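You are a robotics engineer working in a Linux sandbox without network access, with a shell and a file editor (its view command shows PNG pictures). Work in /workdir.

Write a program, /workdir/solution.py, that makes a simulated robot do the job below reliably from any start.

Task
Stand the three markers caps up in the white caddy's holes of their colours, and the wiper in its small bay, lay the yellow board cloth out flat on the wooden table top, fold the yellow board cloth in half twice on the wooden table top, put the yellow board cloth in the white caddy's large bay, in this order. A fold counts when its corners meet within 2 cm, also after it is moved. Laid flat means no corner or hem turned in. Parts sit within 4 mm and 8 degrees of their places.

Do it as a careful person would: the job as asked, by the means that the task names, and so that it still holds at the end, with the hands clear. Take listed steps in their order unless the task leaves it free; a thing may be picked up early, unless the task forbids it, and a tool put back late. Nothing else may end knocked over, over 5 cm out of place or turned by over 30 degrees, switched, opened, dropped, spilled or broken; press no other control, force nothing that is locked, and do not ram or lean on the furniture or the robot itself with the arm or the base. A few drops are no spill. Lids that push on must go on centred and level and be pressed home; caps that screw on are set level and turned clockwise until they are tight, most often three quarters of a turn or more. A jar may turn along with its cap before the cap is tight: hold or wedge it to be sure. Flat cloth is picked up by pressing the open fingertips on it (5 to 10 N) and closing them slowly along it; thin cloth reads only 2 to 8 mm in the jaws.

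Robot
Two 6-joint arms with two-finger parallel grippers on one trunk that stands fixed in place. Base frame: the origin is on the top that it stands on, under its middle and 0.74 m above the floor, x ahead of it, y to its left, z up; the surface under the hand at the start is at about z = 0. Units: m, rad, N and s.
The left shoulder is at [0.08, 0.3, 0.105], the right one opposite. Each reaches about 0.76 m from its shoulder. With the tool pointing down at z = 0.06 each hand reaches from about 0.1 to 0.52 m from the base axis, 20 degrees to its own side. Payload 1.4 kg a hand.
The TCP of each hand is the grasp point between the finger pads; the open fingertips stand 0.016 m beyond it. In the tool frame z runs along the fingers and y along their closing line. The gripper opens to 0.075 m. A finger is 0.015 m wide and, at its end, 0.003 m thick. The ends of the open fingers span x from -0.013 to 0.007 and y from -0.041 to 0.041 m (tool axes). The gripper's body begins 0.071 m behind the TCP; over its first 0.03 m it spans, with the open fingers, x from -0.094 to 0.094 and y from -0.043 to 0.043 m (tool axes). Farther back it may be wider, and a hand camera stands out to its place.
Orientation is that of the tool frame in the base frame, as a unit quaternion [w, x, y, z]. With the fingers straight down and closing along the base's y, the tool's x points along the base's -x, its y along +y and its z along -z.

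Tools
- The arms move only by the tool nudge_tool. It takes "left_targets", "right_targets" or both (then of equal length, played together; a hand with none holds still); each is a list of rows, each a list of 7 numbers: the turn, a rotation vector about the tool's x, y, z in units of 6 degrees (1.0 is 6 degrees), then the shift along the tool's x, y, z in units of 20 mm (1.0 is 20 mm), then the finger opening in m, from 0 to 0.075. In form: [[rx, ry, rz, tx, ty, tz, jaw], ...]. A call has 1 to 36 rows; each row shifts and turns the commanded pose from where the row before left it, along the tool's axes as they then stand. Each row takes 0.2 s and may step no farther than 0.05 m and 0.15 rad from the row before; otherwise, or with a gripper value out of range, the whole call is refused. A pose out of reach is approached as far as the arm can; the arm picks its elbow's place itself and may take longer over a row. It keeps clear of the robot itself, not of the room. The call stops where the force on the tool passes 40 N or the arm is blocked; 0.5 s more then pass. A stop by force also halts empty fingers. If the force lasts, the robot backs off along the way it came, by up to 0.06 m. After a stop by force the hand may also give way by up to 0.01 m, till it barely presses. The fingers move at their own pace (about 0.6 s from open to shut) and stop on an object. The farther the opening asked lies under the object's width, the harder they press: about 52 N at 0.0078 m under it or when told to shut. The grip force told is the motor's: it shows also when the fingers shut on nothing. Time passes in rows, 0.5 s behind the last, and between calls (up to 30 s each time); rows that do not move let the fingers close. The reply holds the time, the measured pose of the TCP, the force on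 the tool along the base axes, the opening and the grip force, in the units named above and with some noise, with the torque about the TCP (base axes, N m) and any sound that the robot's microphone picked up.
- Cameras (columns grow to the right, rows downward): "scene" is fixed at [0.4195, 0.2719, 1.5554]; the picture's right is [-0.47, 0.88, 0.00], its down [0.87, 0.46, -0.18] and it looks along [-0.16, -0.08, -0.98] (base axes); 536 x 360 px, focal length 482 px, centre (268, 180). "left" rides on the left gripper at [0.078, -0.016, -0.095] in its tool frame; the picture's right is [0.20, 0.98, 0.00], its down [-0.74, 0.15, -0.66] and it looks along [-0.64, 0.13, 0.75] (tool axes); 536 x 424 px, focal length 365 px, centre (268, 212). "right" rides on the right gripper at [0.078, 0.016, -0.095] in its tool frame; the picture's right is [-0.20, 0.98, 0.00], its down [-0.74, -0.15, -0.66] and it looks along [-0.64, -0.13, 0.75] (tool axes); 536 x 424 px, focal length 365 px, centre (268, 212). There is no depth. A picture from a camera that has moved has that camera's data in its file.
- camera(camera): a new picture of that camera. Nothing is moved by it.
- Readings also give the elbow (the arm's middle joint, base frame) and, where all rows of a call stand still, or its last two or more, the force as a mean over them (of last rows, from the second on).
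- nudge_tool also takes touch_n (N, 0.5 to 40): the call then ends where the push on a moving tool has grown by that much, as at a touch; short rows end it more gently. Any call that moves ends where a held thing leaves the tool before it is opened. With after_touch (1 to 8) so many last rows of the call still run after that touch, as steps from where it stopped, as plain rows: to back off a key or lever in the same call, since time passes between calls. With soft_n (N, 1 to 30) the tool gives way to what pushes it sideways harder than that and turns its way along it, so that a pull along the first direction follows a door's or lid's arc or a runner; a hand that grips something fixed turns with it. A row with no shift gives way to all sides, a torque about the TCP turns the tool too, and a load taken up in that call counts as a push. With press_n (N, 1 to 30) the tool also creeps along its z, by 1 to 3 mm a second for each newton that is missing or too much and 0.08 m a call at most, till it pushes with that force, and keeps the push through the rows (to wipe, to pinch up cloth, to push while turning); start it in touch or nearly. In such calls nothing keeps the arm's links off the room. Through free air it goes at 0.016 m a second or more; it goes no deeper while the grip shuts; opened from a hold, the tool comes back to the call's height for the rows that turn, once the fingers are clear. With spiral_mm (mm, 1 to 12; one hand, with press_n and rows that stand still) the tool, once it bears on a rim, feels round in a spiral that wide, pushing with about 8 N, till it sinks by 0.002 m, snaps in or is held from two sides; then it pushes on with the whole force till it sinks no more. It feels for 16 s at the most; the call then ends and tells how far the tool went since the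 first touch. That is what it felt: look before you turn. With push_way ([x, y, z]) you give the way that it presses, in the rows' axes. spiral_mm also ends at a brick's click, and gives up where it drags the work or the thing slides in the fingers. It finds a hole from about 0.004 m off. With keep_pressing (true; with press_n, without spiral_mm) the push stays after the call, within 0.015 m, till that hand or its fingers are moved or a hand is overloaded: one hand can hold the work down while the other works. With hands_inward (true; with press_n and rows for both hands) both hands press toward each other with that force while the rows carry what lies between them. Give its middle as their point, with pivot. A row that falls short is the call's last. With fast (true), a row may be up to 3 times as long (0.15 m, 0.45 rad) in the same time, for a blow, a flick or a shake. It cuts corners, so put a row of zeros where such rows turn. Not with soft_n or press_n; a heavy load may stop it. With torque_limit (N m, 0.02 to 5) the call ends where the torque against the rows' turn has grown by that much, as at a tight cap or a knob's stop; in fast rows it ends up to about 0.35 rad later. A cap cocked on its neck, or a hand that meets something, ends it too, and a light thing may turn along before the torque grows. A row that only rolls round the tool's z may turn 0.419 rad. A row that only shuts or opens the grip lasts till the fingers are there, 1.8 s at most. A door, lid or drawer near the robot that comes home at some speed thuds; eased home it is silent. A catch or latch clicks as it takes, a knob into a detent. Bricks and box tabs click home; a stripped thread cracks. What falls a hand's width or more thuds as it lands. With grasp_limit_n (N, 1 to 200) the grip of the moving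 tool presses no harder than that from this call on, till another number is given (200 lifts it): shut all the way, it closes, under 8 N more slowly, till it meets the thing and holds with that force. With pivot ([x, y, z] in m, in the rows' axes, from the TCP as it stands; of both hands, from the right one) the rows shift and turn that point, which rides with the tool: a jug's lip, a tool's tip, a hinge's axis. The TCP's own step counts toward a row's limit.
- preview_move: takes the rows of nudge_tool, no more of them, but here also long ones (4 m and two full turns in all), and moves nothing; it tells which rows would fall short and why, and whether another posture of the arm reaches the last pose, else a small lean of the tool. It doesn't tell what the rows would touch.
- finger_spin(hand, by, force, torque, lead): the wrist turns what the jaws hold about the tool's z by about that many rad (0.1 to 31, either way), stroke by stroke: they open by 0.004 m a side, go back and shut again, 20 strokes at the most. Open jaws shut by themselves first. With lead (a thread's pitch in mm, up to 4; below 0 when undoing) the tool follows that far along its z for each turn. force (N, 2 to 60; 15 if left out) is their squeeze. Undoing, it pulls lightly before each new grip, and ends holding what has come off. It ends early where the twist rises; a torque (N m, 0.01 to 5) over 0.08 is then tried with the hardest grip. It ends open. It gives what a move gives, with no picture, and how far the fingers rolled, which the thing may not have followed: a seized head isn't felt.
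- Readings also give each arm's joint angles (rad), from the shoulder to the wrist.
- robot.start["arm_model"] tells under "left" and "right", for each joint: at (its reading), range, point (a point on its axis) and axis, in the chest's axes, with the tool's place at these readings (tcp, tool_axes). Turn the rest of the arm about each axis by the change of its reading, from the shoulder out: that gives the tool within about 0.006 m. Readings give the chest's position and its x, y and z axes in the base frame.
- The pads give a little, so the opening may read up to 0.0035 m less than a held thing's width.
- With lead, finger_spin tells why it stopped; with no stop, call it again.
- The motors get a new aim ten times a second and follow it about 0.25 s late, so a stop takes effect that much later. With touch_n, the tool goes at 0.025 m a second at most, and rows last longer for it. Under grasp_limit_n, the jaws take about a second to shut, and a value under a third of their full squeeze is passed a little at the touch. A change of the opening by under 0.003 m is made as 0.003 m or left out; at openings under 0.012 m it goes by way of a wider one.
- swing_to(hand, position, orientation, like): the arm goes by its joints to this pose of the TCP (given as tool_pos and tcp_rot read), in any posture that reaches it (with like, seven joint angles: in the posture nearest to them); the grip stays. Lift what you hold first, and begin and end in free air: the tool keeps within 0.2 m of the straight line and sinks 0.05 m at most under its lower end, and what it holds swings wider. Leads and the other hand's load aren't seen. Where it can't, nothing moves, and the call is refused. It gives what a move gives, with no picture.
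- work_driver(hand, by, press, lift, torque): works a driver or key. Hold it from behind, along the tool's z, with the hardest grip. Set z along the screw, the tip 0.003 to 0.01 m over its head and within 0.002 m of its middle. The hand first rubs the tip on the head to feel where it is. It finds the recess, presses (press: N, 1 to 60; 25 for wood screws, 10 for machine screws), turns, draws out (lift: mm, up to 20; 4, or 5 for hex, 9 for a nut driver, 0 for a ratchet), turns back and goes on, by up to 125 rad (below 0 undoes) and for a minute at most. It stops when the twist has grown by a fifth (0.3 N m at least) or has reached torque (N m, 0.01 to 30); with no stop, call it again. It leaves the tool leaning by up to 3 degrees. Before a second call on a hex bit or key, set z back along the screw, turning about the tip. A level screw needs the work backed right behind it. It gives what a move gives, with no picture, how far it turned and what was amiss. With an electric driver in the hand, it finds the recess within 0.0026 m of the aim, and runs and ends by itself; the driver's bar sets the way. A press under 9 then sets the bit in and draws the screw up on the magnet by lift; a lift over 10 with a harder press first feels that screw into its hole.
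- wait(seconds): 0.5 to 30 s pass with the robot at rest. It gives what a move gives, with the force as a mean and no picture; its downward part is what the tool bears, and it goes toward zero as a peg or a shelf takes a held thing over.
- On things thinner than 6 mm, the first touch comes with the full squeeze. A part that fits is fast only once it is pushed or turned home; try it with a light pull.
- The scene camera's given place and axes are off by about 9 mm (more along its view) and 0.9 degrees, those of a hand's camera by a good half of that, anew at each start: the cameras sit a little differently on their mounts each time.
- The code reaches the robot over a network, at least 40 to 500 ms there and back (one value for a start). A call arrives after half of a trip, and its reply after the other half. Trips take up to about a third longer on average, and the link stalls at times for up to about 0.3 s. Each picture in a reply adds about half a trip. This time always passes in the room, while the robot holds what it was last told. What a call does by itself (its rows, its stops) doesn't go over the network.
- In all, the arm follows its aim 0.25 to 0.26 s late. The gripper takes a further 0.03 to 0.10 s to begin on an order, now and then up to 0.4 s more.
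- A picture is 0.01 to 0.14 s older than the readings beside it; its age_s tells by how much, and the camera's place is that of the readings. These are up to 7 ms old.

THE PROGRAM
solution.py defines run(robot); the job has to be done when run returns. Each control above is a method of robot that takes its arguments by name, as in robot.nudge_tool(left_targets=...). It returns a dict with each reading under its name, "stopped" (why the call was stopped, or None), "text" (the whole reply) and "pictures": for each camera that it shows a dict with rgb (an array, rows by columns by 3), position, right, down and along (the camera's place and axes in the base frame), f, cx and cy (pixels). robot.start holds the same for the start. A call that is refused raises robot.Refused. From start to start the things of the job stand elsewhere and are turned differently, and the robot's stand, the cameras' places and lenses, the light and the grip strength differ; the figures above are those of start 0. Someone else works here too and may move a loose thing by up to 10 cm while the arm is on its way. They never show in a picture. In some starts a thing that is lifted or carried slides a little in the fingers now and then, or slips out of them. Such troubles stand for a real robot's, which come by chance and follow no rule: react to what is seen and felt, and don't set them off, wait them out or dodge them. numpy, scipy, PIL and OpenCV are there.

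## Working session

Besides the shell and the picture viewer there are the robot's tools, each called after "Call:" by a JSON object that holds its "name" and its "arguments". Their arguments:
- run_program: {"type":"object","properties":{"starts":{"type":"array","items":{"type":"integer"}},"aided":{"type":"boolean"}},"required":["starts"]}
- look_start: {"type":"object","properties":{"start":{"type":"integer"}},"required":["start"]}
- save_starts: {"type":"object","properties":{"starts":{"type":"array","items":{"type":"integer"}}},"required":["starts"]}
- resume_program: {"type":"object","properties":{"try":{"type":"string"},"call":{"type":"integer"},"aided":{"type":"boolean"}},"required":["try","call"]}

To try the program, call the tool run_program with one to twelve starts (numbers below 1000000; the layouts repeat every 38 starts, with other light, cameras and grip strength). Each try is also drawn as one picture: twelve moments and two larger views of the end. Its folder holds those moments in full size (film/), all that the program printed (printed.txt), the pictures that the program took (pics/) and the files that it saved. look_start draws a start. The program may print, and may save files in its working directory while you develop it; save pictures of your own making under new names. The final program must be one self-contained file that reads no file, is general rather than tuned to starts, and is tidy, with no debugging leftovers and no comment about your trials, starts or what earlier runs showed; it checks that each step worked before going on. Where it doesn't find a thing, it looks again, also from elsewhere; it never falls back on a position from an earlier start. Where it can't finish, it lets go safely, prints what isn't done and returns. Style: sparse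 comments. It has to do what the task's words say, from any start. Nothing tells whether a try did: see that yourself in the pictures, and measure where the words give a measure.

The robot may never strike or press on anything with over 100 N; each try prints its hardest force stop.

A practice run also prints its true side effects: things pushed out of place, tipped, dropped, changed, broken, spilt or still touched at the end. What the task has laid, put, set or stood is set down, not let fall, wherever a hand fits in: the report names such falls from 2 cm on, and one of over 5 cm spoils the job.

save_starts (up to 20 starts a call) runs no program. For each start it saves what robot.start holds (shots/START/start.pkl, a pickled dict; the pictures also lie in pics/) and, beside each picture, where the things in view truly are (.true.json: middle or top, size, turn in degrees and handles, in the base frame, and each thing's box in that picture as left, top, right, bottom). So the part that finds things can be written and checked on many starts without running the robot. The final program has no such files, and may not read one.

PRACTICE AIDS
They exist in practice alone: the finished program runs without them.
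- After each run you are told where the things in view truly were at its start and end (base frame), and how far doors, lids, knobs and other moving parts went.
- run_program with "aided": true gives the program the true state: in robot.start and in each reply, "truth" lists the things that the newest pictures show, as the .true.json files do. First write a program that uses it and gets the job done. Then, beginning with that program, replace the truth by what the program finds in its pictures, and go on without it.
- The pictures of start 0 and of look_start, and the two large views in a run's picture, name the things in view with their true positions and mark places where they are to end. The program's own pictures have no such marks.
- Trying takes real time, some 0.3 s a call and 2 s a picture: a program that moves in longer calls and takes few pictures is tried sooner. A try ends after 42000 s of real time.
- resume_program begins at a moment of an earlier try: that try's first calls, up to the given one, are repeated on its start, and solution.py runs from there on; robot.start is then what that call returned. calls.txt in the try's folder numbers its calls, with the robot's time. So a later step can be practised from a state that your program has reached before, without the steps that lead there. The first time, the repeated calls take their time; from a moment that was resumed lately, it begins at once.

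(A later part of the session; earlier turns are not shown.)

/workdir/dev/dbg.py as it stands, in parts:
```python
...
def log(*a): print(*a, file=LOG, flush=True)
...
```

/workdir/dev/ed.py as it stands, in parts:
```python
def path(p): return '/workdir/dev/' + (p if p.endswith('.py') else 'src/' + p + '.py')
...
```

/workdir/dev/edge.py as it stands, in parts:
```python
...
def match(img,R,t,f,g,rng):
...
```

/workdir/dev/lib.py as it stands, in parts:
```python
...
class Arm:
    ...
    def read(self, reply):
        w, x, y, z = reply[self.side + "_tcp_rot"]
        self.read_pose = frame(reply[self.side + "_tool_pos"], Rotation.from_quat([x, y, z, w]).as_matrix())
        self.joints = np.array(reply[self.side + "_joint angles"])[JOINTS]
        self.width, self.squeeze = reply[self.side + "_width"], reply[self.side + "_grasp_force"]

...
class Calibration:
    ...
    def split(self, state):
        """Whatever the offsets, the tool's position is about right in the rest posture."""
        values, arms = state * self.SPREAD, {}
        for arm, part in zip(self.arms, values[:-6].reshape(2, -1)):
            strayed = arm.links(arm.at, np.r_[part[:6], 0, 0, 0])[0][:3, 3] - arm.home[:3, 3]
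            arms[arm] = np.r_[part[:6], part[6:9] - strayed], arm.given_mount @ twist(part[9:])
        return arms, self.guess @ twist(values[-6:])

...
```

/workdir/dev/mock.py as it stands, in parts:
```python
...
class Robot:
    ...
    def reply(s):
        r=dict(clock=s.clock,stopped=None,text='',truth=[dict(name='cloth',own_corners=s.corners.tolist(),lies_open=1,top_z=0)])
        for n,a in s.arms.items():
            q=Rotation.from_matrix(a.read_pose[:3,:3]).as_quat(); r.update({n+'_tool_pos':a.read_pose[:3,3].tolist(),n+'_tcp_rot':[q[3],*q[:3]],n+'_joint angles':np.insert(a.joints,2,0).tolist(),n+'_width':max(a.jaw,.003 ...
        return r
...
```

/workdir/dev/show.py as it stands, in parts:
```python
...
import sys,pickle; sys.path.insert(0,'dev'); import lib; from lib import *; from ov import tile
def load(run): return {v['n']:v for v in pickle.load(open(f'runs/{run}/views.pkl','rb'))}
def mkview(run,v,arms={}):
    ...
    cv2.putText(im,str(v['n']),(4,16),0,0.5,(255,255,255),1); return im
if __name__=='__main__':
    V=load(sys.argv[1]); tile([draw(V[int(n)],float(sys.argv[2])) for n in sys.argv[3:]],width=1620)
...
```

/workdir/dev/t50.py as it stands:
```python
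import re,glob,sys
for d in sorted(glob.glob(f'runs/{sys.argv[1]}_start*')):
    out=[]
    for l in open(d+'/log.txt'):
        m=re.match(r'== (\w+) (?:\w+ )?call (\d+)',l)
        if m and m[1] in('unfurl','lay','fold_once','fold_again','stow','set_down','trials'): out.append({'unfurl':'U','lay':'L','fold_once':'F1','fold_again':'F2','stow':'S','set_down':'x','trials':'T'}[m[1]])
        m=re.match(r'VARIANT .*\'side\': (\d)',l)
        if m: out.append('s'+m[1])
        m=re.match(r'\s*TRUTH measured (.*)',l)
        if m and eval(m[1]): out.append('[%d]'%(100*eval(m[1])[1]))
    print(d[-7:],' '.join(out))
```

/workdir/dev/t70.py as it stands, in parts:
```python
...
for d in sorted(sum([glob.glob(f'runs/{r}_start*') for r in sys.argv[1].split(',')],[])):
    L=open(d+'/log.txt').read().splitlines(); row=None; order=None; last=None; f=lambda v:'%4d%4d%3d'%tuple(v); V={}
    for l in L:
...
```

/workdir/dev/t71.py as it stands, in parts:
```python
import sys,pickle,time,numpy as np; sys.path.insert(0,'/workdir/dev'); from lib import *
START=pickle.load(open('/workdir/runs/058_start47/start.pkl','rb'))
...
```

Call:
{"name": "run_program", "arguments": {"starts": [94,95,96,97,98,99,100,101,102,103,104,105], "aided": true}}

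```text
start 94: the program ran to its end; ended at 1596 s after 803 calls; force stops 0; side effects: none; picture: runs/075_start94/film.png
truly, at the start (base frame, m): red board marker middle [0.377, 0.376, 0.01], turned 96.0 degrees; green board marker middle [0.315, 0.269, 0.01], turned 54.0 degrees; blue board marker middle [0.4, 0.427, 0.01], turned 100.0 degrees; orange board wiper middle [0.424, 0.5, 0.015], turned -178.0 degrees; yellow board cloth middle [0.189, 0.436, 0.018], its own corners [[0.189, 0.353, 0.001], [0.083, 0.466, 0.002], [0.147, 0.486, 0.019], [0.291, 0.414, 0.001]], 29% lying open; wooden table top top [0.151, 0.035, 0.0], turned 90.0 degrees; white caddy's large bay top [0.36, 0.665, 0.005], turned 90.0 degrees; blue t-shirt middle [0.267, -0.162, 0.025], its own corners (two of the hem, then the upper outer ends) [[0.353, -0.161, 0.002], [0.269, -0.129, 0.014], [0.29, -0.261, 0.001], [0.283, -0.088, 0.001]], the middle of its top edge [0.201, -0.249, 0.003], 19% lying open; folded blue t-shirt middle [0.315, -0.532, 0.031], turned 91.0 degrees; folded blue t-shirt middle [0.307, -0.537, 0.01], turned 89.0 degrees; white caddy middle [0.303, 0.665, 0.025], turned 90.0 degrees
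truly, at the end (base frame, m): red board marker middle [0.197, 0.56, 0.072], turned 6.0 degrees; green board marker middle [0.194, 0.62, 0.072], turned 8.0 degrees; blue board marker middle [0.191, 0.68, 0.072], turned 10.0 degrees; orange board wiper middle [0.253, 0.622, 0.02], turned -87.0 degrees; yellow board cloth middle [0.363, 0.659, 0.013], its own corners [[0.434, 0.592, 0.008], [0.437, 0.591, 0.006], [0.437, 0.603, 0.018], [0.435, 0.604, 0.008]], 23% lying open; wooden table top top [0.151, 0.035, 0.0], turned 90.0 degrees; white caddy's large bay top [0.382, 0.63, 0.005], turned 93.0 degrees; blue t-shirt middle [0.271, -0.148, 0.024], its own corners (two of the hem, then the upper outer ends) [[0.357, -0.153, 0.002], [0.275, -0.117, 0.014], [0.289, -0.252, 0.001], [0.287, -0.078, 0.001]], the middle of its top edge [0.197, -0.232, 0.003], 19% lying open; white caddy middle [0.326, 0.627, 0.025], turned 93.0 degrees; folded blue t-shirt middle [0.315, -0.532, 0.031], turned 91.0 degrees; folded blue t-shirt middle [0.307, -0.537, 0.01], turned 89.0 degrees

start 95: the program ran to its end; ended at 564 s after 376 calls; force stops 0; side effects: none; picture: runs/075_start95/film.png
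truly, at the start (base frame, m): red board marker middle [0.304, 0.266, 0.01], turned 106.0 degrees; green board marker middle [0.312, 0.339, 0.01], turned 107.0 degrees; blue board marker middle [0.394, 0.409, 0.01], turned 105.0 degrees; orange board wiper middle [0.357, 0.506, 0.015], turned 161.0 degrees; yellow board cloth middle [0.189, 0.436, 0.018], its own corners [[0.189, 0.353, 0.001], [0.083, 0.466, 0.002], [0.147, 0.486, 0.019], [0.291, 0.414, 0.001]], 29% lying open; wooden table top top [0.151, 0.035, 0.0], turned 90.0 degrees; white caddy's large bay top [0.36, 0.665, 0.005], turned 90.0 degrees; blue t-shirt middle [0.267, -0.162, 0.025], its own corners (two of the hem, then the upper outer ends) [[0.353, -0.161, 0.002], [0.269, -0.129, 0.014], [0.29, -0.261, 0.001], [0.283, -0.088, 0.001]], the middle of its top edge [0.201, -0.249, 0.003], 19% lying open; folded blue t-shirt middle [0.315, -0.532, 0.031], turned 91.0 degrees; folded blue t-shirt middle [0.307, -0.537, 0.01], turned 89.0 degrees; white caddy middle [0.303, 0.665, 0.025], turned 90.0 degrees
truly, at the end (base frame, m): red board marker middle [0.173, 0.606, 0.072], turned 2.0 degrees; green board marker middle [0.172, 0.667, 0.072], turned -2.0 degrees; blue board marker middle [0.172, 0.724, 0.072], turned 4.0 degrees; orange board wiper middle [0.23, 0.667, 0.02], turned -90.0 degrees; yellow board cloth middle [0.362, 0.666, 0.009], its own corners [[0.435, 0.603, 0.014], [0.436, 0.6, 0.006], [0.435, 0.598, 0.008], [0.437, 0.599, 0.012]], 26% lying open; wooden table top top [0.151, 0.035, 0.0], turned 90.0 degrees; white caddy's large bay top [0.36, 0.665, 0.005], turned 90.0 degrees; blue t-shirt middle [0.267, -0.162, 0.025], its own corners (two of the hem, then the upper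 outer ends) [[0.353, -0.161, 0.002], [0.269, -0.129, 0.014], [0.29, -0.261, 0.001], [0.283, -0.088, 0.001]], the middle of its top edge [0.201, -0.249, 0.003], 19% lying open; white caddy middle [0.303, 0.665, 0.025], turned 90.0 degrees; folded blue t-shirt middle [0.315, -0.532, 0.031], turned 91.0 degrees; folded blue t-shirt middle [0.307, -0.537, 0.01], turned 89.0 degrees

start 96: the program ran to its end; ended at 1595 s after 1078 calls; force stops 1, the hardest at 40 N; side effects: none; picture: runs/075_start96/film.png
truly, at the start (base frame, m): red board marker middle [0.38, 0.385, 0.01], turned 86.0 degrees; green board marker middle [0.379, 0.256, 0.01], turned 103.0 degrees; blue board marker middle [0.41, 0.448, 0.01], turned 85.0 degrees; orange board wiper middle [0.359, 0.511, 0.015], turned -179.0 degrees; yellow board cloth middle [0.189, 0.436, 0.018], its own corners [[0.189, 0.353, 0.001], [0.083, 0.466, 0.002], [0.147, 0.486, 0.019], [0.291, 0.414, 0.001]], 29% lying open; wooden table top top [0.151, 0.035, 0.0], turned 90.0 degrees; white caddy's large bay top [0.36, 0.665, 0.005], turned 90.0 degrees; white caddy middle [0.303, 0.665, 0.025], turned 90.0 degrees; blue t-shirt middle [0.267, -0.162, 0.025], its own corners (two of the hem, then the upper outer ends) [[0.353, -0.161, 0.002], [0.269, -0.129, 0.014], [0.29, -0.261, 0.001], [0.283, -0.088, 0.001]], the middle of its top edge [0.201, -0.249, 0.003], 19% lying open; folded blue t-shirt middle [0.315, -0.532, 0.031], turned 91.0 degrees; folded blue t-shirt middle [0.307, -0.537, 0.01], turned 89.0 degrees
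truly, at the end (base frame, m): red board marker middle [0.173, 0.606, 0.072], turned 3.0 degrees; green board marker middle [0.173, 0.665, 0.072], turned 9.0 degrees; blue board marker middle [0.173, 0.726, 0.072], turned 8.0 degrees; orange board wiper middle [0.231, 0.666, 0.02], turned -90.0 degrees; yellow board cloth middle [0.332, 0.154, 0.002], its own corners [[0.195, 0.292, 0.018], [0.484, 0.293, 0.005], [0.467, -0.002, 0.005], [0.191, 0.013, 0.001]], 96% lying open; wooden table top top [0.151, 0.035, 0.0], turned 90.0 degrees; white caddy's large bay top [0.36, 0.665, 0.005], turned 90.0 degrees; blue t-shirt middle [0.267, -0.162, 0.025], its own corners (two of the hem, then the upper outer ends) [[0.353, -0.161, 0.002], [0.269, -0.129, 0.014], [0.29, -0.261, 0.001], [0.283, -0.088, 0.001]], the middle of its top edge [0.201, -0.249, 0.003], 19% lying open; white caddy middle [0.303, 0.665, 0.025], turned 90.0 degrees; folded blue t-shirt middle [0.315, -0.532, 0.031], turned 91.0 degrees; folded blue t-shirt middle [0.307, -0.537, 0.01], turned 89.0 degrees
Stopped: time. Not done: spreading, folding and stowing the cloth.

start 97: the program ran to its end; ended at 1644 s after 1187 calls; force stops 0; side effects: none; picture: runs/075_start97/film.png
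truly, at the start (base frame, m): red board marker middle [0.402, 0.384, 0.01], turned 89.0 degrees; green board marker middle [0.363, 0.246, 0.01], turned 86.0 degrees; blue board marker middle [0.304, 0.321, 0.01], turned 107.0 degrees; orange board wiper middle [0.367, 0.522, 0.015], turned 172.0 degrees; yellow board cloth middle [0.189, 0.436, 0.018], its own corners [[0.189, 0.353, 0.001], [0.083, 0.466, 0.002], [0.147, 0.486, 0.019], [0.291, 0.414, 0.001]], 29% lying open; wooden table top top [0.151, 0.035, 0.0], turned 90.0 degrees; white caddy's large bay top [0.36, 0.665, 0.005], turned 90.0 degrees; blue t-shirt middle [0.267, -0.162, 0.025], its own corners (two of the hem, then the upper outer ends) [[0.353, -0.161, 0.002], [0.269, -0.129, 0.014], [0.29, -0.261, 0.001], [0.283, -0.088, 0.001]], the middle of its top edge [0.201, -0.249, 0.003], 19% lying open; folded blue t-shirt middle [0.315, -0.532, 0.031], turned 91.0 degrees; folded blue t-shirt middle [0.307, -0.537, 0.01], turned 89.0 degrees; white caddy middle [0.303, 0.665, 0.025], turned 90.0 degrees
truly, at the end (base frame, m): red board marker middle [0.173, 0.603, 0.072], turned 3.0 degrees; green board marker middle [0.172, 0.663, 0.072], turned -9.0 degrees; blue board marker middle [0.167, 0.724, 0.072], turned 9.0 degrees; orange board wiper middle [0.229, 0.664, 0.02], turned -90.0 degrees; yellow board cloth middle [0.253, 0.186, 0.014], its own corners [[0.218, 0.124, 0.001], [0.292, 0.069, 0.001], [0.269, 0.332, 0.034], [0.264, 0.333, 0.026]], 27% lying open; wooden table top top [0.151, 0.035, 0.0], turned 90.0 degrees; white caddy's large bay top [0.36, 0.665, 0.005], turned 90.0 degrees; blue t-shirt middle [0.268, -0.161, 0.025], its own corners (two of the hem, then the upper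 outer ends) [[0.353, -0.161, 0.002], [0.27, -0.129, 0.014], [0.29, -0.261, 0.001], [0.283, -0.088, 0.001]], the middle of its top edge [0.201, -0.249, 0.003], 19% lying open; white caddy middle [0.303, 0.665, 0.025], turned 90.0 degrees; folded blue t-shirt middle [0.315, -0.532, 0.031], turned 91.0 degrees; folded blue t-shirt middle [0.307, -0.537, 0.01], turned 89.0 degrees
Stopped: time. Not done: spreading, folding and stowing the cloth.

start 98: the program ran to its end; ended at 1406 s after 957 calls; force stops 0; side effects: none; picture: runs/075_start98/film.png
truly, at the start (base frame, m): red board marker middle [0.36, 0.376, 0.01], turned 94.0 degrees; green board marker middle [0.258, 0.295, 0.01], turned 130.0 degrees; blue board marker middle [0.389, 0.441, 0.01], turned 76.0 degrees; orange board wiper middle [0.349, 0.519, 0.015], turned 174.0 degrees; yellow board cloth middle [0.189, 0.436, 0.018], its own corners [[0.189, 0.353, 0.001], [0.083, 0.466, 0.002], [0.147, 0.486, 0.019], [0.291, 0.414, 0.001]], 29% lying open; wooden table top top [0.151, 0.035, 0.0], turned 90.0 degrees; white caddy's large bay top [0.36, 0.665, 0.005], turned 90.0 degrees; blue t-shirt middle [0.267, -0.162, 0.025], its own corners (two of the hem, then the upper outer ends) [[0.353, -0.161, 0.002], [0.269, -0.129, 0.014], [0.29, -0.261, 0.001], [0.283, -0.088, 0.001]], the middle of its top edge [0.201, -0.249, 0.003], 19% lying open; folded blue t-shirt middle [0.315, -0.532, 0.031], turned 91.0 degrees; folded blue t-shirt middle [0.307, -0.537, 0.01], turned 89.0 degrees; white caddy middle [0.303, 0.665, 0.025], turned 90.0 degrees
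truly, at the end (base frame, m): red board marker middle [0.171, 0.604, 0.072], turned -2.0 degrees; green board marker middle [0.172, 0.663, 0.072], turned -2.0 degrees; blue board marker middle [0.172, 0.724, 0.072], turned 0.0 degrees; orange board wiper middle [0.229, 0.665, 0.02], turned -90.0 degrees; yellow board cloth middle [0.363, 0.652, 0.01], its own corners [[0.431, 0.577, 0.013], [0.431, 0.576, 0.007], [0.435, 0.594, 0.014], [0.434, 0.588, 0.015]], 26% lying open; wooden table top top [0.151, 0.035, 0.0], turned 90.0 degrees; white caddy's large bay top [0.359, 0.665, 0.005], turned 90.0 degrees; blue t-shirt middle [0.267, -0.162, 0.025], its own corners (two of the hem, then the upper outer ends) [[0.353, -0.161, 0.002], [0.269, -0.129, 0.014], [0.29, -0.261, 0.001], [0.283, -0.088, 0.001]], the middle of its top edge [0.201, -0.249, 0.003], 19% lying open; white caddy middle [0.303, 0.665, 0.025], turned 90.0 degrees; folded blue t-shirt middle [0.315, -0.532, 0.031], turned 91.0 degrees; folded blue t-shirt middle [0.307, -0.537, 0.01], turned 89.0 degrees

start 99: the program ran to its end; ended at 1539 s after 1060 calls; force stops 0; side effects: none; picture: runs/075_start99/film.png
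truly, at the start (base frame, m): red board marker middle [0.379, 0.379, 0.01], turned 90.0 degrees; green board marker middle [0.273, 0.309, 0.01], turned 90.0 degrees; blue board marker middle [0.405, 0.439, 0.01], turned 97.0 degrees; orange board wiper middle [0.407, 0.508, 0.015], turned -179.0 degrees; yellow board cloth middle [0.189, 0.436, 0.018], its own corners [[0.189, 0.353, 0.001], [0.083, 0.466, 0.002], [0.147, 0.486, 0.019], [0.291, 0.414, 0.001]], 29% lying open; wooden table top top [0.151, 0.035, 0.0], turned 90.0 degrees; white caddy's large bay top [0.36, 0.665, 0.005], turned 90.0 degrees; blue t-shirt middle [0.267, -0.162, 0.025], its own corners (two of the hem, then the upper outer ends) [[0.353, -0.161, 0.002], [0.269, -0.129, 0.014], [0.29, -0.261, 0.001], [0.283, -0.088, 0.001]], the middle of its top edge [0.201, -0.249, 0.003], 19% lying open; folded blue t-shirt middle [0.315, -0.532, 0.031], turned 91.0 degrees; folded blue t-shirt middle [0.307, -0.537, 0.01], turned 89.0 degrees; white caddy middle [0.303, 0.665, 0.025], turned 90.0 degrees
truly, at the end (base frame, m): red board marker middle [0.173, 0.604, 0.072], turned -1.0 degrees; green board marker middle [0.169, 0.663, 0.072], turned -1.0 degrees; blue board marker middle [0.173, 0.724, 0.072], turned 1.0 degrees; orange board wiper middle [0.229, 0.666, 0.02], turned -90.0 degrees; yellow board cloth middle [0.366, 0.671, 0.01], its own corners [[0.441, 0.612, 0.007], [0.439, 0.598, 0.012], [0.444, 0.609, 0.015], [0.442, 0.614, 0.006]], 26% lying open; wooden table top top [0.151, 0.035, 0.0], turned 90.0 degrees; white caddy's large bay top [0.361, 0.665, 0.005], turned 90.0 degrees; blue t-shirt middle [0.267, -0.162, 0.025], its own corners (two of the hem, then the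 upper outer ends) [[0.353, -0.161, 0.002], [0.269, -0.129, 0.014], [0.29, -0.261, 0.001], [0.283, -0.088, 0.001]], the middle of its top edge [0.201, -0.249, 0.003], 19% lying open; white caddy middle [0.304, 0.665, 0.025], turned 90.0 degrees; folded blue t-shirt middle [0.315, -0.532, 0.031], turned 91.0 degrees; folded blue t-shirt middle [0.307, -0.537, 0.01], turned 89.0 degrees

start 100: the program ran to its end; ended at 1380 s after 912 calls; force stops 0; side effects: none; picture: runs/075_start100/film.png
truly, at the start (base frame, m): red board marker middle [0.326, 0.249, 0.01], turned 92.0 degrees; green board marker middle [0.412, 0.3, 0.01], turned 91.0 degrees; blue board marker middle [0.399, 0.405, 0.01], turned 109.0 degrees; orange board wiper middle [0.391, 0.494, 0.015], turned 174.0 degrees; yellow board cloth middle [0.189, 0.436, 0.018], its own corners [[0.189, 0.353, 0.001], [0.083, 0.466, 0.002], [0.147, 0.486, 0.019], [0.291, 0.414, 0.001]], 29% lying open; wooden table top top [0.151, 0.035, 0.0], turned 90.0 degrees; white caddy's large bay top [0.36, 0.665, 0.005], turned 90.0 degrees; blue t-shirt middle [0.267, -0.162, 0.025], its own corners (two of the hem, then the upper outer ends) [[0.353, -0.161, 0.002], [0.269, -0.129, 0.014], [0.29, -0.261, 0.001], [0.283, -0.088, 0.001]], the middle of its top edge [0.201, -0.249, 0.003], 19% lying open; folded blue t-shirt middle [0.315, -0.532, 0.031], turned 91.0 degrees; folded blue t-shirt middle [0.307, -0.537, 0.01], turned 89.0 degrees; white caddy middle [0.303, 0.665, 0.025], turned 90.0 degrees
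truly, at the end (base frame, m): red board marker middle [0.173, 0.607, 0.072], turned 3.0 degrees; green board marker middle [0.169, 0.667, 0.072], turned 9.0 degrees; blue board marker middle [0.173, 0.727, 0.072], turned 9.0 degrees; orange board wiper middle [0.229, 0.667, 0.02], turned -90.0 degrees; yellow board cloth middle [0.361, 0.665, 0.009], its own corners [[0.432, 0.597, 0.016], [0.425, 0.594, 0.007], [0.424, 0.592, 0.01], [0.422, 0.608, 0.012]], 27% lying open; wooden table top top [0.151, 0.035, 0.0], turned 90.0 degrees; white caddy's large bay top [0.36, 0.665, 0.005], turned 90.0 degrees; blue t-shirt middle [0.267, -0.162, 0.025], its own corners (two of the hem, then the upper outer ends) [[0.353, -0.161, 0.002], [0.269, -0.129, 0.014], [0.29, -0.261, 0.001], [0.283, -0.088, 0.001]], the middle of its top edge [0.201, -0.249, 0.003], 19% lying open; white caddy middle [0.304, 0.666, 0.025], turned 90.0 degrees; folded blue t-shirt middle [0.315, -0.532, 0.031], turned 91.0 degrees; folded blue t-shirt middle [0.307, -0.537, 0.01], turned 89.0 degrees

start 101: the program ran to its end; ended at 1306 s after 848 calls; force stops 0; side effects: none; picture: runs/075_start101/film.png
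truly, at the start (base frame, m): red board marker middle [0.386, 0.388, 0.01], turned 93.0 degrees; green board marker middle [0.389, 0.216, 0.01], turned 81.0 degrees; blue board marker middle [0.266, 0.306, 0.01], turned 120.0 degrees; orange board wiper middle [0.362, 0.518, 0.015], turned -174.0 degrees; yellow board cloth middle [0.189, 0.436, 0.018], its own corners [[0.189, 0.353, 0.001], [0.083, 0.466, 0.002], [0.147, 0.486, 0.019], [0.291, 0.414, 0.001]], 29% lying open; wooden table top top [0.151, 0.035, 0.0], turned 90.0 degrees; white caddy's large bay top [0.36, 0.665, 0.005], turned 90.0 degrees; blue t-shirt middle [0.267, -0.162, 0.025], its own corners (two of the hem, then the upper outer ends) [[0.353, -0.161, 0.002], [0.269, -0.129, 0.014], [0.29, -0.261, 0.001], [0.283, -0.088, 0.001]], the middle of its top edge [0.201, -0.249, 0.003], 19% lying open; folded blue t-shirt middle [0.315, -0.532, 0.031], turned 91.0 degrees; folded blue t-shirt middle [0.307, -0.537, 0.01], turned 89.0 degrees; white caddy middle [0.303, 0.665, 0.025], turned 90.0 degrees
truly, at the end (base frame, m): red board marker middle [0.172, 0.604, 0.072], turned -1.0 degrees; green board marker middle [0.172, 0.664, 0.072], turned 1.0 degrees; blue board marker middle [0.172, 0.725, 0.072], turned 2.0 degrees; orange board wiper middle [0.231, 0.666, 0.02], turned -90.0 degrees; yellow board cloth middle [0.365, 0.66, 0.011], its own corners [[0.439, 0.598, 0.009], [0.431, 0.593, 0.009], [0.439, 0.586, 0.006], [0.436, 0.609, 0.016]], 25% lying open; wooden table top top [0.151, 0.035, 0.0], turned 90.0 degrees; white caddy's large bay top [0.36, 0.665, 0.005], turned 90.0 degrees; blue t-shirt middle [0.267, -0.162, 0.025], its own corners (two of the hem, then the upper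 outer ends) [[0.353, -0.161, 0.002], [0.269, -0.129, 0.014], [0.29, -0.261, 0.001], [0.283, -0.088, 0.001]], the middle of its top edge [0.201, -0.249, 0.003], 19% lying open; white caddy middle [0.303, 0.665, 0.025], turned 90.0 degrees; folded blue t-shirt middle [0.315, -0.532, 0.031], turned 91.0 degrees; folded blue t-shirt middle [0.307, -0.537, 0.01], turned 89.0 degrees

start 102: the program ran to its end; ended at 580 s after 348 calls; force stops 0; side effects: none; picture: runs/075_start102/film.png
truly, at the start (base frame, m): red board marker middle [0.408, 0.269, 0.01], turned 113.0 degrees; green board marker middle [0.352, 0.357, 0.01], turned 85.0 degrees; blue board marker middle [0.408, 0.423, 0.01], turned 103.0 degrees; orange board wiper middle [0.373, 0.502, 0.015], turned -176.0 degrees; yellow board cloth middle [0.189, 0.436, 0.018], its own corners [[0.189, 0.353, 0.001], [0.083, 0.466, 0.002], [0.147, 0.486, 0.019], [0.291, 0.414, 0.001]], 29% lying open; wooden table top top [0.151, 0.035, 0.0], turned 90.0 degrees; white caddy's large bay top [0.36, 0.665, 0.005], turned 90.0 degrees; blue t-shirt middle [0.267, -0.162, 0.025], its own corners (two of the hem, then the upper outer ends) [[0.353, -0.161, 0.002], [0.269, -0.129, 0.014], [0.29, -0.261, 0.001], [0.283, -0.088, 0.001]], the middle of its top edge [0.201, -0.249, 0.003], 19% lying open; folded blue t-shirt middle [0.315, -0.532, 0.031], turned 91.0 degrees; folded blue t-shirt middle [0.307, -0.537, 0.01], turned 89.0 degrees; white caddy middle [0.303, 0.665, 0.025], turned 90.0 degrees
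truly, at the end (base frame, m): red board marker middle [0.173, 0.607, 0.072], turned -2.0 degrees; green board marker middle [0.173, 0.666, 0.072], turned -2.0 degrees; blue board marker middle [0.173, 0.725, 0.072], turned -2.0 degrees; orange board wiper middle [0.231, 0.665, 0.02], turned -90.0 degrees; yellow board cloth middle [0.368, 0.673, 0.011], its own corners [[0.437, 0.608, 0.012], [0.432, 0.591, 0.007], [0.436, 0.612, 0.019], [0.44, 0.609, 0.019]], 25% lying open; wooden table top top [0.151, 0.035, 0.0], turned 90.0 degrees; white caddy's large bay top [0.36, 0.665, 0.005], turned 90.0 degrees; blue t-shirt middle [0.267, -0.162, 0.025], its own corners (two of the hem, then the upper outer ends) [[0.353, -0.161, 0.002], [0.269, -0.129, 0.014], [0.29, -0.261, 0.001], [0.283, -0.088, 0.001]], the middle of its top edge [0.201, -0.249, 0.003], 19% lying open; white caddy middle [0.304, 0.665, 0.025], turned 90.0 degrees; folded blue t-shirt middle [0.315, -0.532, 0.031], turned 91.0 degrees; folded blue t-shirt middle [0.307, -0.537, 0.01], turned 89.0 degrees

start 103: the program ran to its end; ended at 1681 s after 1054 calls; force stops 1, the hardest at 40 N; side effects: none; picture: runs/075_start103/film.png
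truly, at the start (base frame, m): red board marker middle [0.386, 0.375, 0.01], turned 91.0 degrees; green board marker middle [0.344, 0.248, 0.01], turned 113.0 degrees; blue board marker middle [0.384, 0.425, 0.01], turned 98.0 degrees; orange board wiper middle [0.344, 0.503, 0.015], turned -155.0 degrees; yellow board cloth middle [0.189, 0.436, 0.018], its own corners [[0.189, 0.353, 0.001], [0.083, 0.466, 0.002], [0.147, 0.486, 0.019], [0.291, 0.414, 0.001]], 29% lying open; wooden table top top [0.151, 0.035, 0.0], turned 90.0 degrees; white caddy's large bay top [0.36, 0.665, 0.005], turned 90.0 degrees; blue t-shirt middle [0.267, -0.162, 0.025], its own corners (two of the hem, then the upper outer ends) [[0.353, -0.161, 0.002], [0.269, -0.129, 0.014], [0.29, -0.261, 0.001], [0.283, -0.088, 0.001]], the middle of its top edge [0.201, -0.249, 0.003], 19% lying open; folded blue t-shirt middle [0.315, -0.532, 0.031], turned 91.0 degrees; folded blue t-shirt middle [0.307, -0.537, 0.01], turned 89.0 degrees; white caddy middle [0.303, 0.665, 0.025], turned 90.0 degrees
truly, at the end (base frame, m): red board marker middle [0.173, 0.606, 0.072], turned 3.0 degrees; green board marker middle [0.173, 0.667, 0.072], turned 9.0 degrees; blue board marker middle [0.173, 0.726, 0.072], turned 3.0 degrees; orange board wiper middle [0.229, 0.664, 0.02], turned -89.0 degrees; yellow board cloth middle [0.256, 0.107, 0.018], its own corners [[0.294, 0.166, 0.011], [0.196, 0.158, 0.019], [0.214, 0.163, 0.001], [0.228, 0.07, 0.001]], 21% lying open; wooden table top top [0.151, 0.035, 0.0], turned 90.0 degrees; white caddy's large bay top [0.36, 0.665, 0.005], turned 90.0 degrees; blue t-shirt middle [0.267, -0.162, 0.025], its own corners (two of the hem, then the upper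 outer ends) [[0.353, -0.161, 0.002], [0.269, -0.129, 0.014], [0.29, -0.261, 0.001], [0.283, -0.088, 0.001]], the middle of its top edge [0.201, -0.249, 0.003], 19% lying open; white caddy middle [0.304, 0.665, 0.025], turned 90.0 degrees; folded blue t-shirt middle [0.315, -0.532, 0.031], turned 91.0 degrees; folded blue t-shirt middle [0.307, -0.537, 0.01], turned 89.0 degrees
Stopped: time. Not done: spreading, folding and stowing the cloth.

start 104: the program ran to its end; ended at 1533 s after 1046 calls; force stops 0; side effects: none; picture: runs/075_start104/film.png
truly, at the start (base frame, m): red board marker middle [0.39, 0.39, 0.01], turned 97.0 degrees; green board marker middle [0.293, 0.292, 0.01], turned 89.0 degrees; blue board marker middle [0.382, 0.44, 0.01], turned 89.0 degrees; orange board wiper middle [0.42, 0.512, 0.015], turned 166.0 degrees; yellow board cloth middle [0.189, 0.436, 0.018], its own corners [[0.189, 0.353, 0.001], [0.083, 0.466, 0.002], [0.147, 0.486, 0.019], [0.291, 0.414, 0.001]], 29% lying open; wooden table top top [0.151, 0.035, 0.0], turned 90.0 degrees; white caddy's large bay top [0.36, 0.665, 0.005], turned 90.0 degrees; white caddy middle [0.303, 0.665, 0.025], turned 90.0 degrees; blue t-shirt middle [0.267, -0.162, 0.025], its own corners (two of the hem, then the upper outer ends) [[0.353, -0.161, 0.002], [0.269, -0.129, 0.014], [0.29, -0.261, 0.001], [0.283, -0.088, 0.001]], the middle of its top edge [0.201, -0.249, 0.003], 19% lying open; folded blue t-shirt middle [0.315, -0.532, 0.031], turned 91.0 degrees; folded blue t-shirt middle [0.307, -0.537, 0.01], turned 89.0 degrees
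truly, at the end (base frame, m): green board marker middle [0.168, 0.666, 0.072], turned 8.0 degrees; blue board marker middle [0.173, 0.726, 0.072], turned 5.0 degrees; orange board wiper middle [0.231, 0.667, 0.02], turned -90.0 degrees; yellow board cloth middle [0.354, 0.12, 0.002], its own corners [[0.208, 0.265, 0.001], [0.501, 0.261, 0.001], [0.498, -0.028, 0.001], [0.235, 0.007, 0.001]], 98% lying open; wooden table top top [0.151, 0.035, 0.0], turned 90.0 degrees; white caddy's large bay top [0.36, 0.665, 0.005], turned 90.0 degrees; blue t-shirt middle [0.267, -0.162, 0.025], its own corners (two of the hem, then the upper outer ends) [[0.353, -0.161, 0.002], [0.269, -0.129, 0.014], [0.29, -0.261, 0.001], [0.283, -0.088, 0.001]], the middle of its top edge [0.201, -0.249, 0.003], 19% lying open; white caddy middle [0.304, 0.665, 0.025], turned 90.0 degrees; folded blue t-shirt middle [0.315, -0.532, 0.031], turned 91.0 degrees; folded blue t-shirt middle [0.307, -0.537, 0.01], turned 89.0 degrees
Stopped: time. Not done: spreading, folding and stowing the cloth.

start 105: the program ran to its end; ended at 1875 s after 1410 calls; force stops 0; side effects: none; picture: runs/075_start105/film.png
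truly, at the start (base frame, m): red board marker middle [0.402, 0.377, 0.01], turned 89.0 degrees; green board marker middle [0.288, 0.24, 0.01], turned 92.0 degrees; blue board marker middle [0.38, 0.432, 0.01], turned 93.0 degrees; orange board wiper middle [0.422, 0.496, 0.015], turned 164.0 degrees; yellow board cloth middle [0.189, 0.436, 0.018], its own corners [[0.189, 0.353, 0.001], [0.083, 0.466, 0.002], [0.147, 0.486, 0.019], [0.291, 0.414, 0.001]], 29% lying open; wooden table top top [0.151, 0.035, 0.0], turned 90.0 degrees; white caddy's large bay top [0.36, 0.665, 0.005], turned 90.0 degrees; blue t-shirt middle [0.267, -0.162, 0.025], its own corners (two of the hem, then the upper outer ends) [[0.353, -0.161, 0.002], [0.269, -0.129, 0.014], [0.29, -0.261, 0.001], [0.283, -0.088, 0.001]], the middle of its top edge [0.201, -0.249, 0.003], 19% lying open; folded blue t-shirt middle [0.315, -0.532, 0.031], turned 91.0 degrees; folded blue t-shirt middle [0.307, -0.537, 0.01], turned 89.0 degrees; white caddy middle [0.303, 0.665, 0.025], turned 90.0 degrees
truly, at the end (base frame, m): red board marker middle [0.174, 0.607, 0.072], turned 3.0 degrees; green board marker middle [0.17, 0.667, 0.072], turned 9.0 degrees; blue board marker middle [0.17, 0.727, 0.072], turned 5.0 degrees; orange board wiper middle [0.232, 0.666, 0.02], turned -89.0 degrees; yellow board cloth middle [0.243, 0.134, 0.008], its own corners [[0.22, 0.013, 0.001], [0.222, 0.288, 0.026], [0.412, 0.133, 0.004], [0.244, 0.042, 0.01]], 48% lying open; wooden table top top [0.151, 0.035, 0.0], turned 90.0 degrees; white caddy's large bay top [0.362, 0.666, 0.005], turned 90.0 degrees; blue t-shirt middle [0.268, -0.162, 0.025], its own corners (two of the hem, then the upper outer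 ends) [[0.353, -0.161, 0.002], [0.27, -0.129, 0.014], [0.29, -0.261, 0.001], [0.283, -0.088, 0.001]], the middle of its top edge [0.201, -0.249, 0.003], 19% lying open; white caddy middle [0.305, 0.666, 0.025], turned 90.0 degrees; folded blue t-shirt middle [0.315, -0.532, 0.031], turned 91.0 degrees; folded blue t-shirt middle [0.307, -0.537, 0.01], turned 89.0 degrees
Stopped: time. Not done: spreading, folding and stowing the cloth.
```

```bash
cd /workdir; python3 dev/t50.py 075 | cut -c1-420; python3 dev/t69.py 075 | cut -c1-190; python3 dev/t70.py 075 inset 2>&1 | cut -c1-190
```

```text
tart100 [28] U L [89] L [88] U x [41] U L [61] U L [55] U L [77] L [93] x [93] x [93] x [93] x [93] U L [82] L [98] L [95] [97] L [93] L [97] [99] F1 [51] F2 x [27] S [27]
tart101 [28] U L [52] U L [54] U L [81] L [98] [100] F1 [51] F2 [26] U x [20] U L [86] L [79] U x [22] U L [86] L [98] [99] F1 [52] F2 [26] S [25]
tart102 [28] U L [86] L [95] [99] F1 [51] F2 [27] S [25]
tart103 [28] U L [78] L x [44] U L [71] U L [61] U L [68] x [70] x [71] U L [95] L [99] [98] L [98] [99] F1 [50] F2 [28] U L [65] U x [28] U L [64] U x x
tart104 [28] U L [74] L [86] L [90] L [88] U L [60] U L [50] U L [82] L [99] [99] L [99] [100] F1 [52] F2 [27] U x [20] U x [36] U L [86] L [98] [98] F1 [51] F2 [26] U L [35] U L [95] L x
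tart105 [28] U L [78] L [98] [100] F1 [51] F2 x [44] U x [52] U L [90] L [98] [100] L [97] [99] F1 [51] F2 [26] U x [21] U x [24] U L [96] [98] L [97] [98] L [96] L [96] [97] x [97] x [97] x [97] x [97] U L [79] L [99] [99] F1 [51] F2 [26] U L x
start94 [28] U L [73] L [90] x [90] L [97] [99] L [100] L x [96] L [94] L [90] U x [31] U x [37] U L [79] L [98] L [89] U x [87] L [97] [99] F1 [50] F2 [27] S x [26] [26] S [22] [23]
start95 [28] U L [69] L [83] L [99] [100] F1 [52] F2 [26] S [26]
start96 [28] U x [23] U L x [28] U L [95] L [98] [100] F1 [52] F2 [35] U L [63] L [80] L [80] U L [80] L [97] [99] F1 [50] F2 x [27] U L [46] U x [31] U L [79] L [99] [100] F1 [50] F2 [27] U L x
start97 [28] U L [68] L [74] L [71] U x [37] U L [82] L [99] L [99] [99] F1 [52] F2 x [48] U L [82] L [100] [98] F1 [50] F2 [27] U x [54] L [99] [98] L [98] [99] L [99] [99] F1 [50] F2 x [44] U x x
start98 [28] U L [80] L [96] [99] F1 [49] U L [77] L [81] U L [79] L x [56] U L [93] L [92] L [98] [98] L [98] [99] F1 [50] F2 [27] U x [16] U L [86] L [97] [98] F1 [52] F2 [27] S [26]
start99 [28] U L [80] L [97] [100] F1 [50] F2 [28] U x [19] U x [37] U x [33] U L x [22] U L [87] L [97] [97] L [98] [99] F1 [52] F2 [26] U L [81] x [81] x [81] U L [89] L [97] [99] F1 [51] F2 [27] S [26]
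075s100/1 0.98 len[293 291 286 284] d10 b13 sk2 | true [278 290 288 280] z[3 1 8 1] top 9 -> L[ -6 -19   7] R[ 0 -2  5] len2[296 150 301 124]
075s101/1 0.98 len[294 293 287 288] d 5 b14 sk1 | true [289 297 289 285] z[12  1  4  1] top12 -> L[-8 -1  2] R[-4  1  5] len2[300 147 299 145]
075s101/2 0.97 len[287 295 286 291] d 4 b 4 sk1 | true [291 292 283 288] z[ 1  1  1 11] top11 -> L[ 7 -2  1] R[-12  -7   4] len2[301 141 300 149]
075s102/1 0.97 len[289 292 291 292] d 7 b 6 sk1 | true [292 296 290 293] z[10  1  1  1] top10 -> L[2 1 2] R[-1  1  6] len2[296 144 292 144]
075s103/1 0.98 len[289 288 287 292] d 8 b13 sk3 | true [287 295 285 289] z[11  1  1  1] top11 -> L[ -9 -31   2] R[12 15  1] len2[298 146 282 138]
075s104/1 0.99 len[292 295 292 299] d 5 b 5 sk1 | true [295 296 293 296] z[3 4 1 2] top 7 -> L[-3  3  2] R[-3  3  2] len2[300 147 300 147]
075s104/2 0.98 len[275 295 288 297] d15 b12 sk3 | true [283 297 289 289] z[18  6  1  1] top18 -> L[-54 -10   3] R[20 27  0] len2[305 127 289 149]
075s105/1 0.99 len[296 291 292 294] d 5 b 3 sk0 | true [295 294 293 297] z[1 1 1 1] top 6 -> L[-1  1 12] R[3 1 1] len2[296 148 297 151]
075s105/2 0.98 len[291 280 292 297] d 7 b 4 sk2 | true [292 290 292 294] z[ 2 11  1  5] top11 -> L[ 14 -10  -2] R[ 4 -9  0] len2[302 129 298 141]
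075s105/3 0.98 len[288 288 289 293] d 7 b 6 sk2 | true [292 295 288 292] z[1 4 1 4] top 7 -> L[-9  1 15] R[1 2 2] len2[295 140 297 145]
075s94/1 0.98 len[291 278 288 299] d12 b11 sk3 | true [289 293 285 292] z[1 4 1 4] top 9 -> L[  1 -30   0] R[-7 -6  4] len2[298 143 298 138]
075s95/1 1.00 len[294 291 292 296] d 5 b 8 sk1 | true [293 296 290 293] z[11  1  2  1] top12 -> L[2 2 2] R[-1 -1  1] len2[299 146 298 145]
075s96/1 0.99 len[296 292 294 291] d 6 b 6 sk0 | true [295 294 292 293] z[1 1 6 3] top 6 -> L[-4 -1  1] R[-3  3 14] len2[302 148 300 144]
075s96/2 0.99 len[294 284 296 300] d 7 b 9 sk3 | true [293 291 290 293] z[ 1 17  1  8] top17 -> L[-1 -2  1] R[ 0 -1  4] len2[301 140 295 147]
075s96/3 0.99 len[292 285 293 296] d 5 b 4 sk2 | true [295 293 294 293] z[ 2 15  5  3] top15 -> L[-1  2  5] R[1 4 0] len2[300 143 299 149]
075s97/1 0.98 len[292 298 284 291] d 4 b 6 sk3 | true [296 297 289 294] z[3 1 4 1] top 8 -> L[-10   1   0] R[90 20  2] len2[274 167 287 134]
075s97/2 0.98 len[297 291 282 291] d 8 b12 sk3 | true [296 289 289 291] z[1 1 1 3] top11 -> L[-9 -4  2] R[ 4 10  6] len2[300 142 290 144]
075s97/3 0.98 len[293 279 290 291] d 9 b12 sk3 | true [279 281 290 293] z[ 1 14  1  1] top14 -> L[-6  5 12] R[10 22  0] len2[299 140 301 143]
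075s98/1 0.97 len[290 292 292 291] d 6 b 5 sk0 | true [291 293 293 293] z[7 1 1 1] top10 -> L[-17  33   0] R[-12  36   2] len2[299 106 328 129]
075s98/2 0.98 len[294 279 288 296] d15 b 6 sk3 | true [293 292 288 295] z[1 8 2 1] top 9 -> L[-5  4  2] R[1 6 0] len2[297 131 301 149]
075s98/3 0.97 len[294 284 283 293] d 5 b 8 sk2 | true [294 289 288 295] z[5 2 4 3] top10 -> L[-3  2  0] R[2 4 7] len2[295 145 300 145]
075s99/1 0.98 len[292 290 294 291] d 4 b 4 sk1 | true [291 294 294 297] z[1 1 1 1] top 9 -> L[-1  0  8] R[0 2 5] len2[295 146 283 146]
075s99/2 0.98 len[292 286 291 287] d 9 b 6 sk0 | true [292 290 293 295] z[ 5 10  1  1] top10 -> L[-4  1  3] R[0 5 2] len2[296 143 300 141]
075s99/3 0.98 len[292 290 286 291] d 5 b 5 sk0 | true [292 294 287 296] z[1 4 1 1] top 8 -> L[-2 -3  8] R[-3 -3  3] len2[298 147 297 146]
075s100  840 68 L  -6 -19  7 R   0  -2  5 w1.8 c0.00 measure an arm was stopped on  -> NR  -1  -1  2 NL  -2  10  5 FL   3   0  8 max  11 xy  11 q0.25 [131 149 143 152] d18
075s101  398 68 L  -8  -1  2 R  -4   1  5 w1.8 c0.00 -> NR  -4   0  2 NL -13   2 15 FL   2  40  4 max  42 xy  40 q0.26 [149 141 152 158] d9
075s101  779 68 L   7  -2  1 R -12  -7  4 w2.2 c0.00 -> NR -10  -5  2 NL  -4  -1  2 FL  -7  12  8 max  18 xy  17 q0.25 [155 149 141 152] d7
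075s102  275 68 L   2   1  2 R  -1   1  6 w2.0 c0.00 -> NR   0   2  4 NL   2   4 17 FL  -2  11 15 max  18 xy  11 q0.25 [147 156 145 151] d7
075s103  723 68 L  -9 -31  2 R  12  15  1 w2.3 c0.00 -> NR  12  13 -2 NL  14 -14  6 FL  21   5 13 max  28 xy  27 q0.26 [157 138 138 150] d15
075s104  588 52 L  -3   3  2 R  -3   3  2 w2.2 c0.00 -> NR  -1   4  2 NL  -8 -12  5 FL   5   4  4 max  20 xy  20 q0.27 [153 125 157 165] d15
075s104  883 52 L -54 -10  3 R  20  27  0 w2.7 c0.00 -> NR  21  30  0 NL -45   6  7 FL   4   0  7 max  70 xy  70 q0.24 [137 141 140 154] d26
075s105  316 52 L  -1   1 12 R   3   1  1 w1.8 c0.36 fold_over a layer was left beh -> NR   4   3  1 NL   3 277 17 FL  10 294  0 max 294 xy 294 q0.42 [284 148 289  73] d41
075s105  605 52 L  14 -10 -2 R   4  -9  0 w2.0 c0.00 -> NR   5  -8  0 NL  -1  -7 12 FL -16  -1 11 max  24 xy  22 q0.24 [141 138 151 149] d10
075s105 1291 52 L  -9   1 15 R   1   2  2 w2.0 c0.00 -> NR   1   3  1 NL -11 -18  2 FL  -5  10  5 max  28 xy  28 q0.25 [142 123 155 158] d15
075s94  684 52 L   1 -30  0 R  -7  -6  4 w1.8 c0.00 -> NR  -9  -6  1 NL  -4   2  2 FL   1   3 11 max  16 xy  13 q0.26 [153 152 141 152] d4
075s95  301 68 L   2   2  2 R  -1  -1  1 w1.9 c0.00 -> NR  -1   0  2 NL   4   4  6 FL   0   7  9 max  11 xy   7 q0.25 [147 152 143 157] d6
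075s96  418 52 L  -4  -1  1 R  -3   3 14 w1.7 c0.00 -> NR  -2   2  9 NL   2  -1 15 FL  11 229 -3 max 230 xy 230 q0.26 [269 141 222  35] d47
075s96  693 52 L  -1  -2  1 R   0  -1  4 w2.3 c0.00 carry stopped in row 1 (left h -> NR   6  -4  5 NL  -1 -26 14 FL  -5 -10 40 max  41 xy  26 q0.26 [145 143 146 165] d9
075s96  981 52 L  -1   2  5 R   1   4  0 w2.1 c0.00 -> NR   3   3  0 NL  -5   8  9 FL  -7  17 20 max  27 xy  18 q0.32 [150 173 159 188] d8
075s97  620 52 L -10   1  0 R  90  20  2 w2.2 c0.12 fold_over a layer was left beh -> NR  95  29 -2 NL  27 294  2 FL  41 293  0 max 295 xy 295 q0.45 [258 171 267  77] d28
075s97  816 52 L  -9  -4  2 R   4  10  6 w2.6 c0.00 -> NR   4   8  1 NL  -3 -18  0 FL   5   1  4 max  26 xy  26 q0.25 [154 127 147 159] d9
075s97 1094 52 L  -6   5 12 R  10  22  0 w1.6 c0.11 fold_over a layer was left beh -> NR  10  23  0 NL  20 274 18 FL  23 293  3 max 293 xy 293 q0.42 [298 142 290  61] d43
075s98  643 68 L  -5   4  2 R   1   6  0 w2.1 c0.00 -> NR   2   5  1 NL -17 -10  8 FL -11   1 15 max  25 xy  24 q0.25 [144 150 142 156] d11
075s98  886 68 L  -3   2  0 R   2   4  7 w2.1 c0.00 -> NR   1   1  5 NL   2  -1  9 FL   4   8  7 max  11 xy   9 q0.25 [148 146 145 152] d3
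075s99  287 52 L  -1   0  8 R   0   2  5 w2.1 c0.00 -> NR   1   2  1 NL   3 -24  5 FL   8  -2 11 max  26 xy  26 q0.26 [151 114 162 155] d18
075s99  733 52 L  -4   1  3 R   0   5  2 w2.1 c0.00 -> NR   6  24  2 NL -20 -21  5 FL  -7   6 28 max  52 xy  51 q0.25 [132 149 137 157] d26
075s99  986 52 L  -2  -3  8 R  -3  -3  3 w2.4 c0.00 -> NR  -2  -2  1 NL  -7 -18  7 FL   2  -3  6 max  20 xy  19 q0.26 [139 140 150 162] d8
```

```bash
cd /workdir && cat dev/show.py | head -40; cat > dev/cu.py <<'EOF'
# close-ups with truth: items(runs) -> list of dict(run,tag,side,n,frm,elev,point,C,view)
import sys,re,glob,pickle,os,numpy as np; sys.path.insert(0,'/workdir/dev')
from lib import *
def items(runs):
    out=[]
    for d in sorted(sum([glob.glob(f'/workdir/runs/{r}_start*') for r in runs.split(',')],[])):
        L=open(d+'/log.txt').read().splitlines(); rows=[]
        for i,l in enumerate(L):
            m=re.match(r'  CLOSEUP (\w+) (\w) (\d+) (-?\d+) (\d+) (\[.*\])',l)
            if m:
                t=eval(L[i+1].split('closeup ')[1]); rows.append(dict(run=os.path.basename(d),tag=m[1],side=m[2],n=int(m[3]),frm=int(m[4]),elev=int(m[5]),point=np.array(eval(m[6]))/1000,C=np.array(t[0])/1000 if t else None))
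        if not rows: continue
        V={v['n']:v for v in pickle.load(open(d+'/views.pkl','rb'))}
        for r in rows:
            if r['n'] in V:
                v=V[r['n']]; r['v']={k:v[k] for k in ('picture','camera','cast','mount','side')}; r['v']['width']=v['reply'][v['side']+'_width']
                t=[t for t in v['truth'] or [] if 'cloth' in t['name']]
                if t: r['C']=np.array(t[0]['own_corners'])
                out.append(r)
    return out
if __name__=='__main__':
    I=items(sys.argv[1]); pickle.dump(I,open('/workdir/dev/cu_%s.pkl'%sys.argv[1].replace(',','_'),'wb')); print(len(I))
    from collections import Counter; print(Counter((i['tag'],i['side'],i['frm'],i['elev']) for i in I))
EOF
python3 dev/cu.py 075; grep -c CLOSEUP runs/075*/log.txt | tr '\n' ' '
```

```text
# usage: show.py run scale n1 n2 ...   (call numbers of pictures; overlays the last fit of each model)
import sys,pickle; sys.path.insert(0,'dev'); import lib; from lib import *; from ov import tile
def load(run): return {v['n']:v for v in pickle.load(open(f'runs/{run}/views.pkl','rb'))}
def mkview(run,v,arms={}):
    if v['side'] is None: return View(v['picture'],None,v['cast'])
    A=Arm(v['side'],pickle.load(open(f'runs/{run}/start.pkl','rb'))); A.read(v['reply']); A.offsets=np.r_[v['offsets'],0,0,0][:9]; A.mount=v['mount']
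    return View(v['picture'],A,v['cast'])
def draw(v,scale,fits=None):
    rgb=v['picture']['rgb']; g=min(2.0,200/np.percentile(rgb,98))
    im=cv2.resize(np.clip(rgb*g,0,255).astype(np.uint8),None,fx=scale,fy=scale,interpolation=cv2.INTER_CUBIC if scale>1 else cv2.INTER_AREA)
    for name,cp,pose,share in {f[0]:f for f in (v['fits'] if fits is None else fits)}.values():
        cam=Camera(cp,v['picture'])
        for p in cam.project(apply(pose,getattr(lib,name)(apply(inverse(pose),cam.position))[0])):
            cv2.circle(im,tuple(np.round((p+0.5)*scale-0.5).astype(int).tolist()),1,(255,0,255),-1)
    cv2.putText(im,str(v['n']),(4,16),0,0.5,(255,255,255),1); return im
if __name__=='__main__':
    V=load(sys.argv[1]); tile([draw(V[int(n)],float(sys.argv[2])) for n in sys.argv[3:]],width=1620)
def top(run, ns, box=(0.05,0.55,-0.1,0.55), scale=2, z=0.002):
    V=load(run); vs=[mkview(run,V[n]) for n in ns]; o=Outline(vs,z); tot=0; W=1e-9
    for v in vs:
        e=v.camera.position; w=(TABLE.draw(v,v.clear,z)>0.99)/((TABLE.x-e[0])**2+(TABLE.y-e[1])**2+e[2]**2)**4
        tot=tot+w[...,None]*TABLE.draw(v,v.picture['rgb'],z); W=W+w
    im=cv2.resize(np.clip(tot/W[...,None]*1.2,0,255).astype(np.uint8),None,fx=scale,fy=scale)
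    for p,s in zip(TABLE.to_cells(o.points),o.seen): cv2.circle(im,tuple(np.round((p+.5)*scale-.5).astype(int).tolist()),0,(0,255,0) if s else (255,0,0),-1)
    a,b=(TABLE.to_cells([[box[0],box[2]],[box[1],box[3]]])*scale).astype(int)
    return np.ascontiguousarray(im[a[1]:b[1],a[0]:b[0]].transpose(1,0,2)[::-1,::-1]),o
130
Counter({('fold_once', 'r', -45, 50): 23, ('fold_once', 'l', 68, 35): 23, ('fold_once', 'l', 57, 50): 23, ('fold_once', 'r', -45, 35): 16, ('fold_again', 'r', -75, 30): 10, ('fold_again', 'r', -40, 52): 9, ('fold_again', 'r', -45, 37): 8, ('stow', 'l', -45, 42): 7, ('stow', 'l', -45, 58): 7, ('fold_again', 'r', -45, 25): 4})
runs/075_start100/log.txt:6 runs/075_start101/log.txt:16 runs/075_start102/log.txt:10 runs/075_start103/log.txt:4 runs/075_start104/log.txt:8 runs/075_start105/log.txt:15 runs/075_start94/log.txt:8 runs/075_start95/log.txt:10 runs/075_start96/log.txt:11 runs/075_start97/log.txt:10 runs/075_start98/log.txt:16 runs/075_start99/log.txt:16 
```

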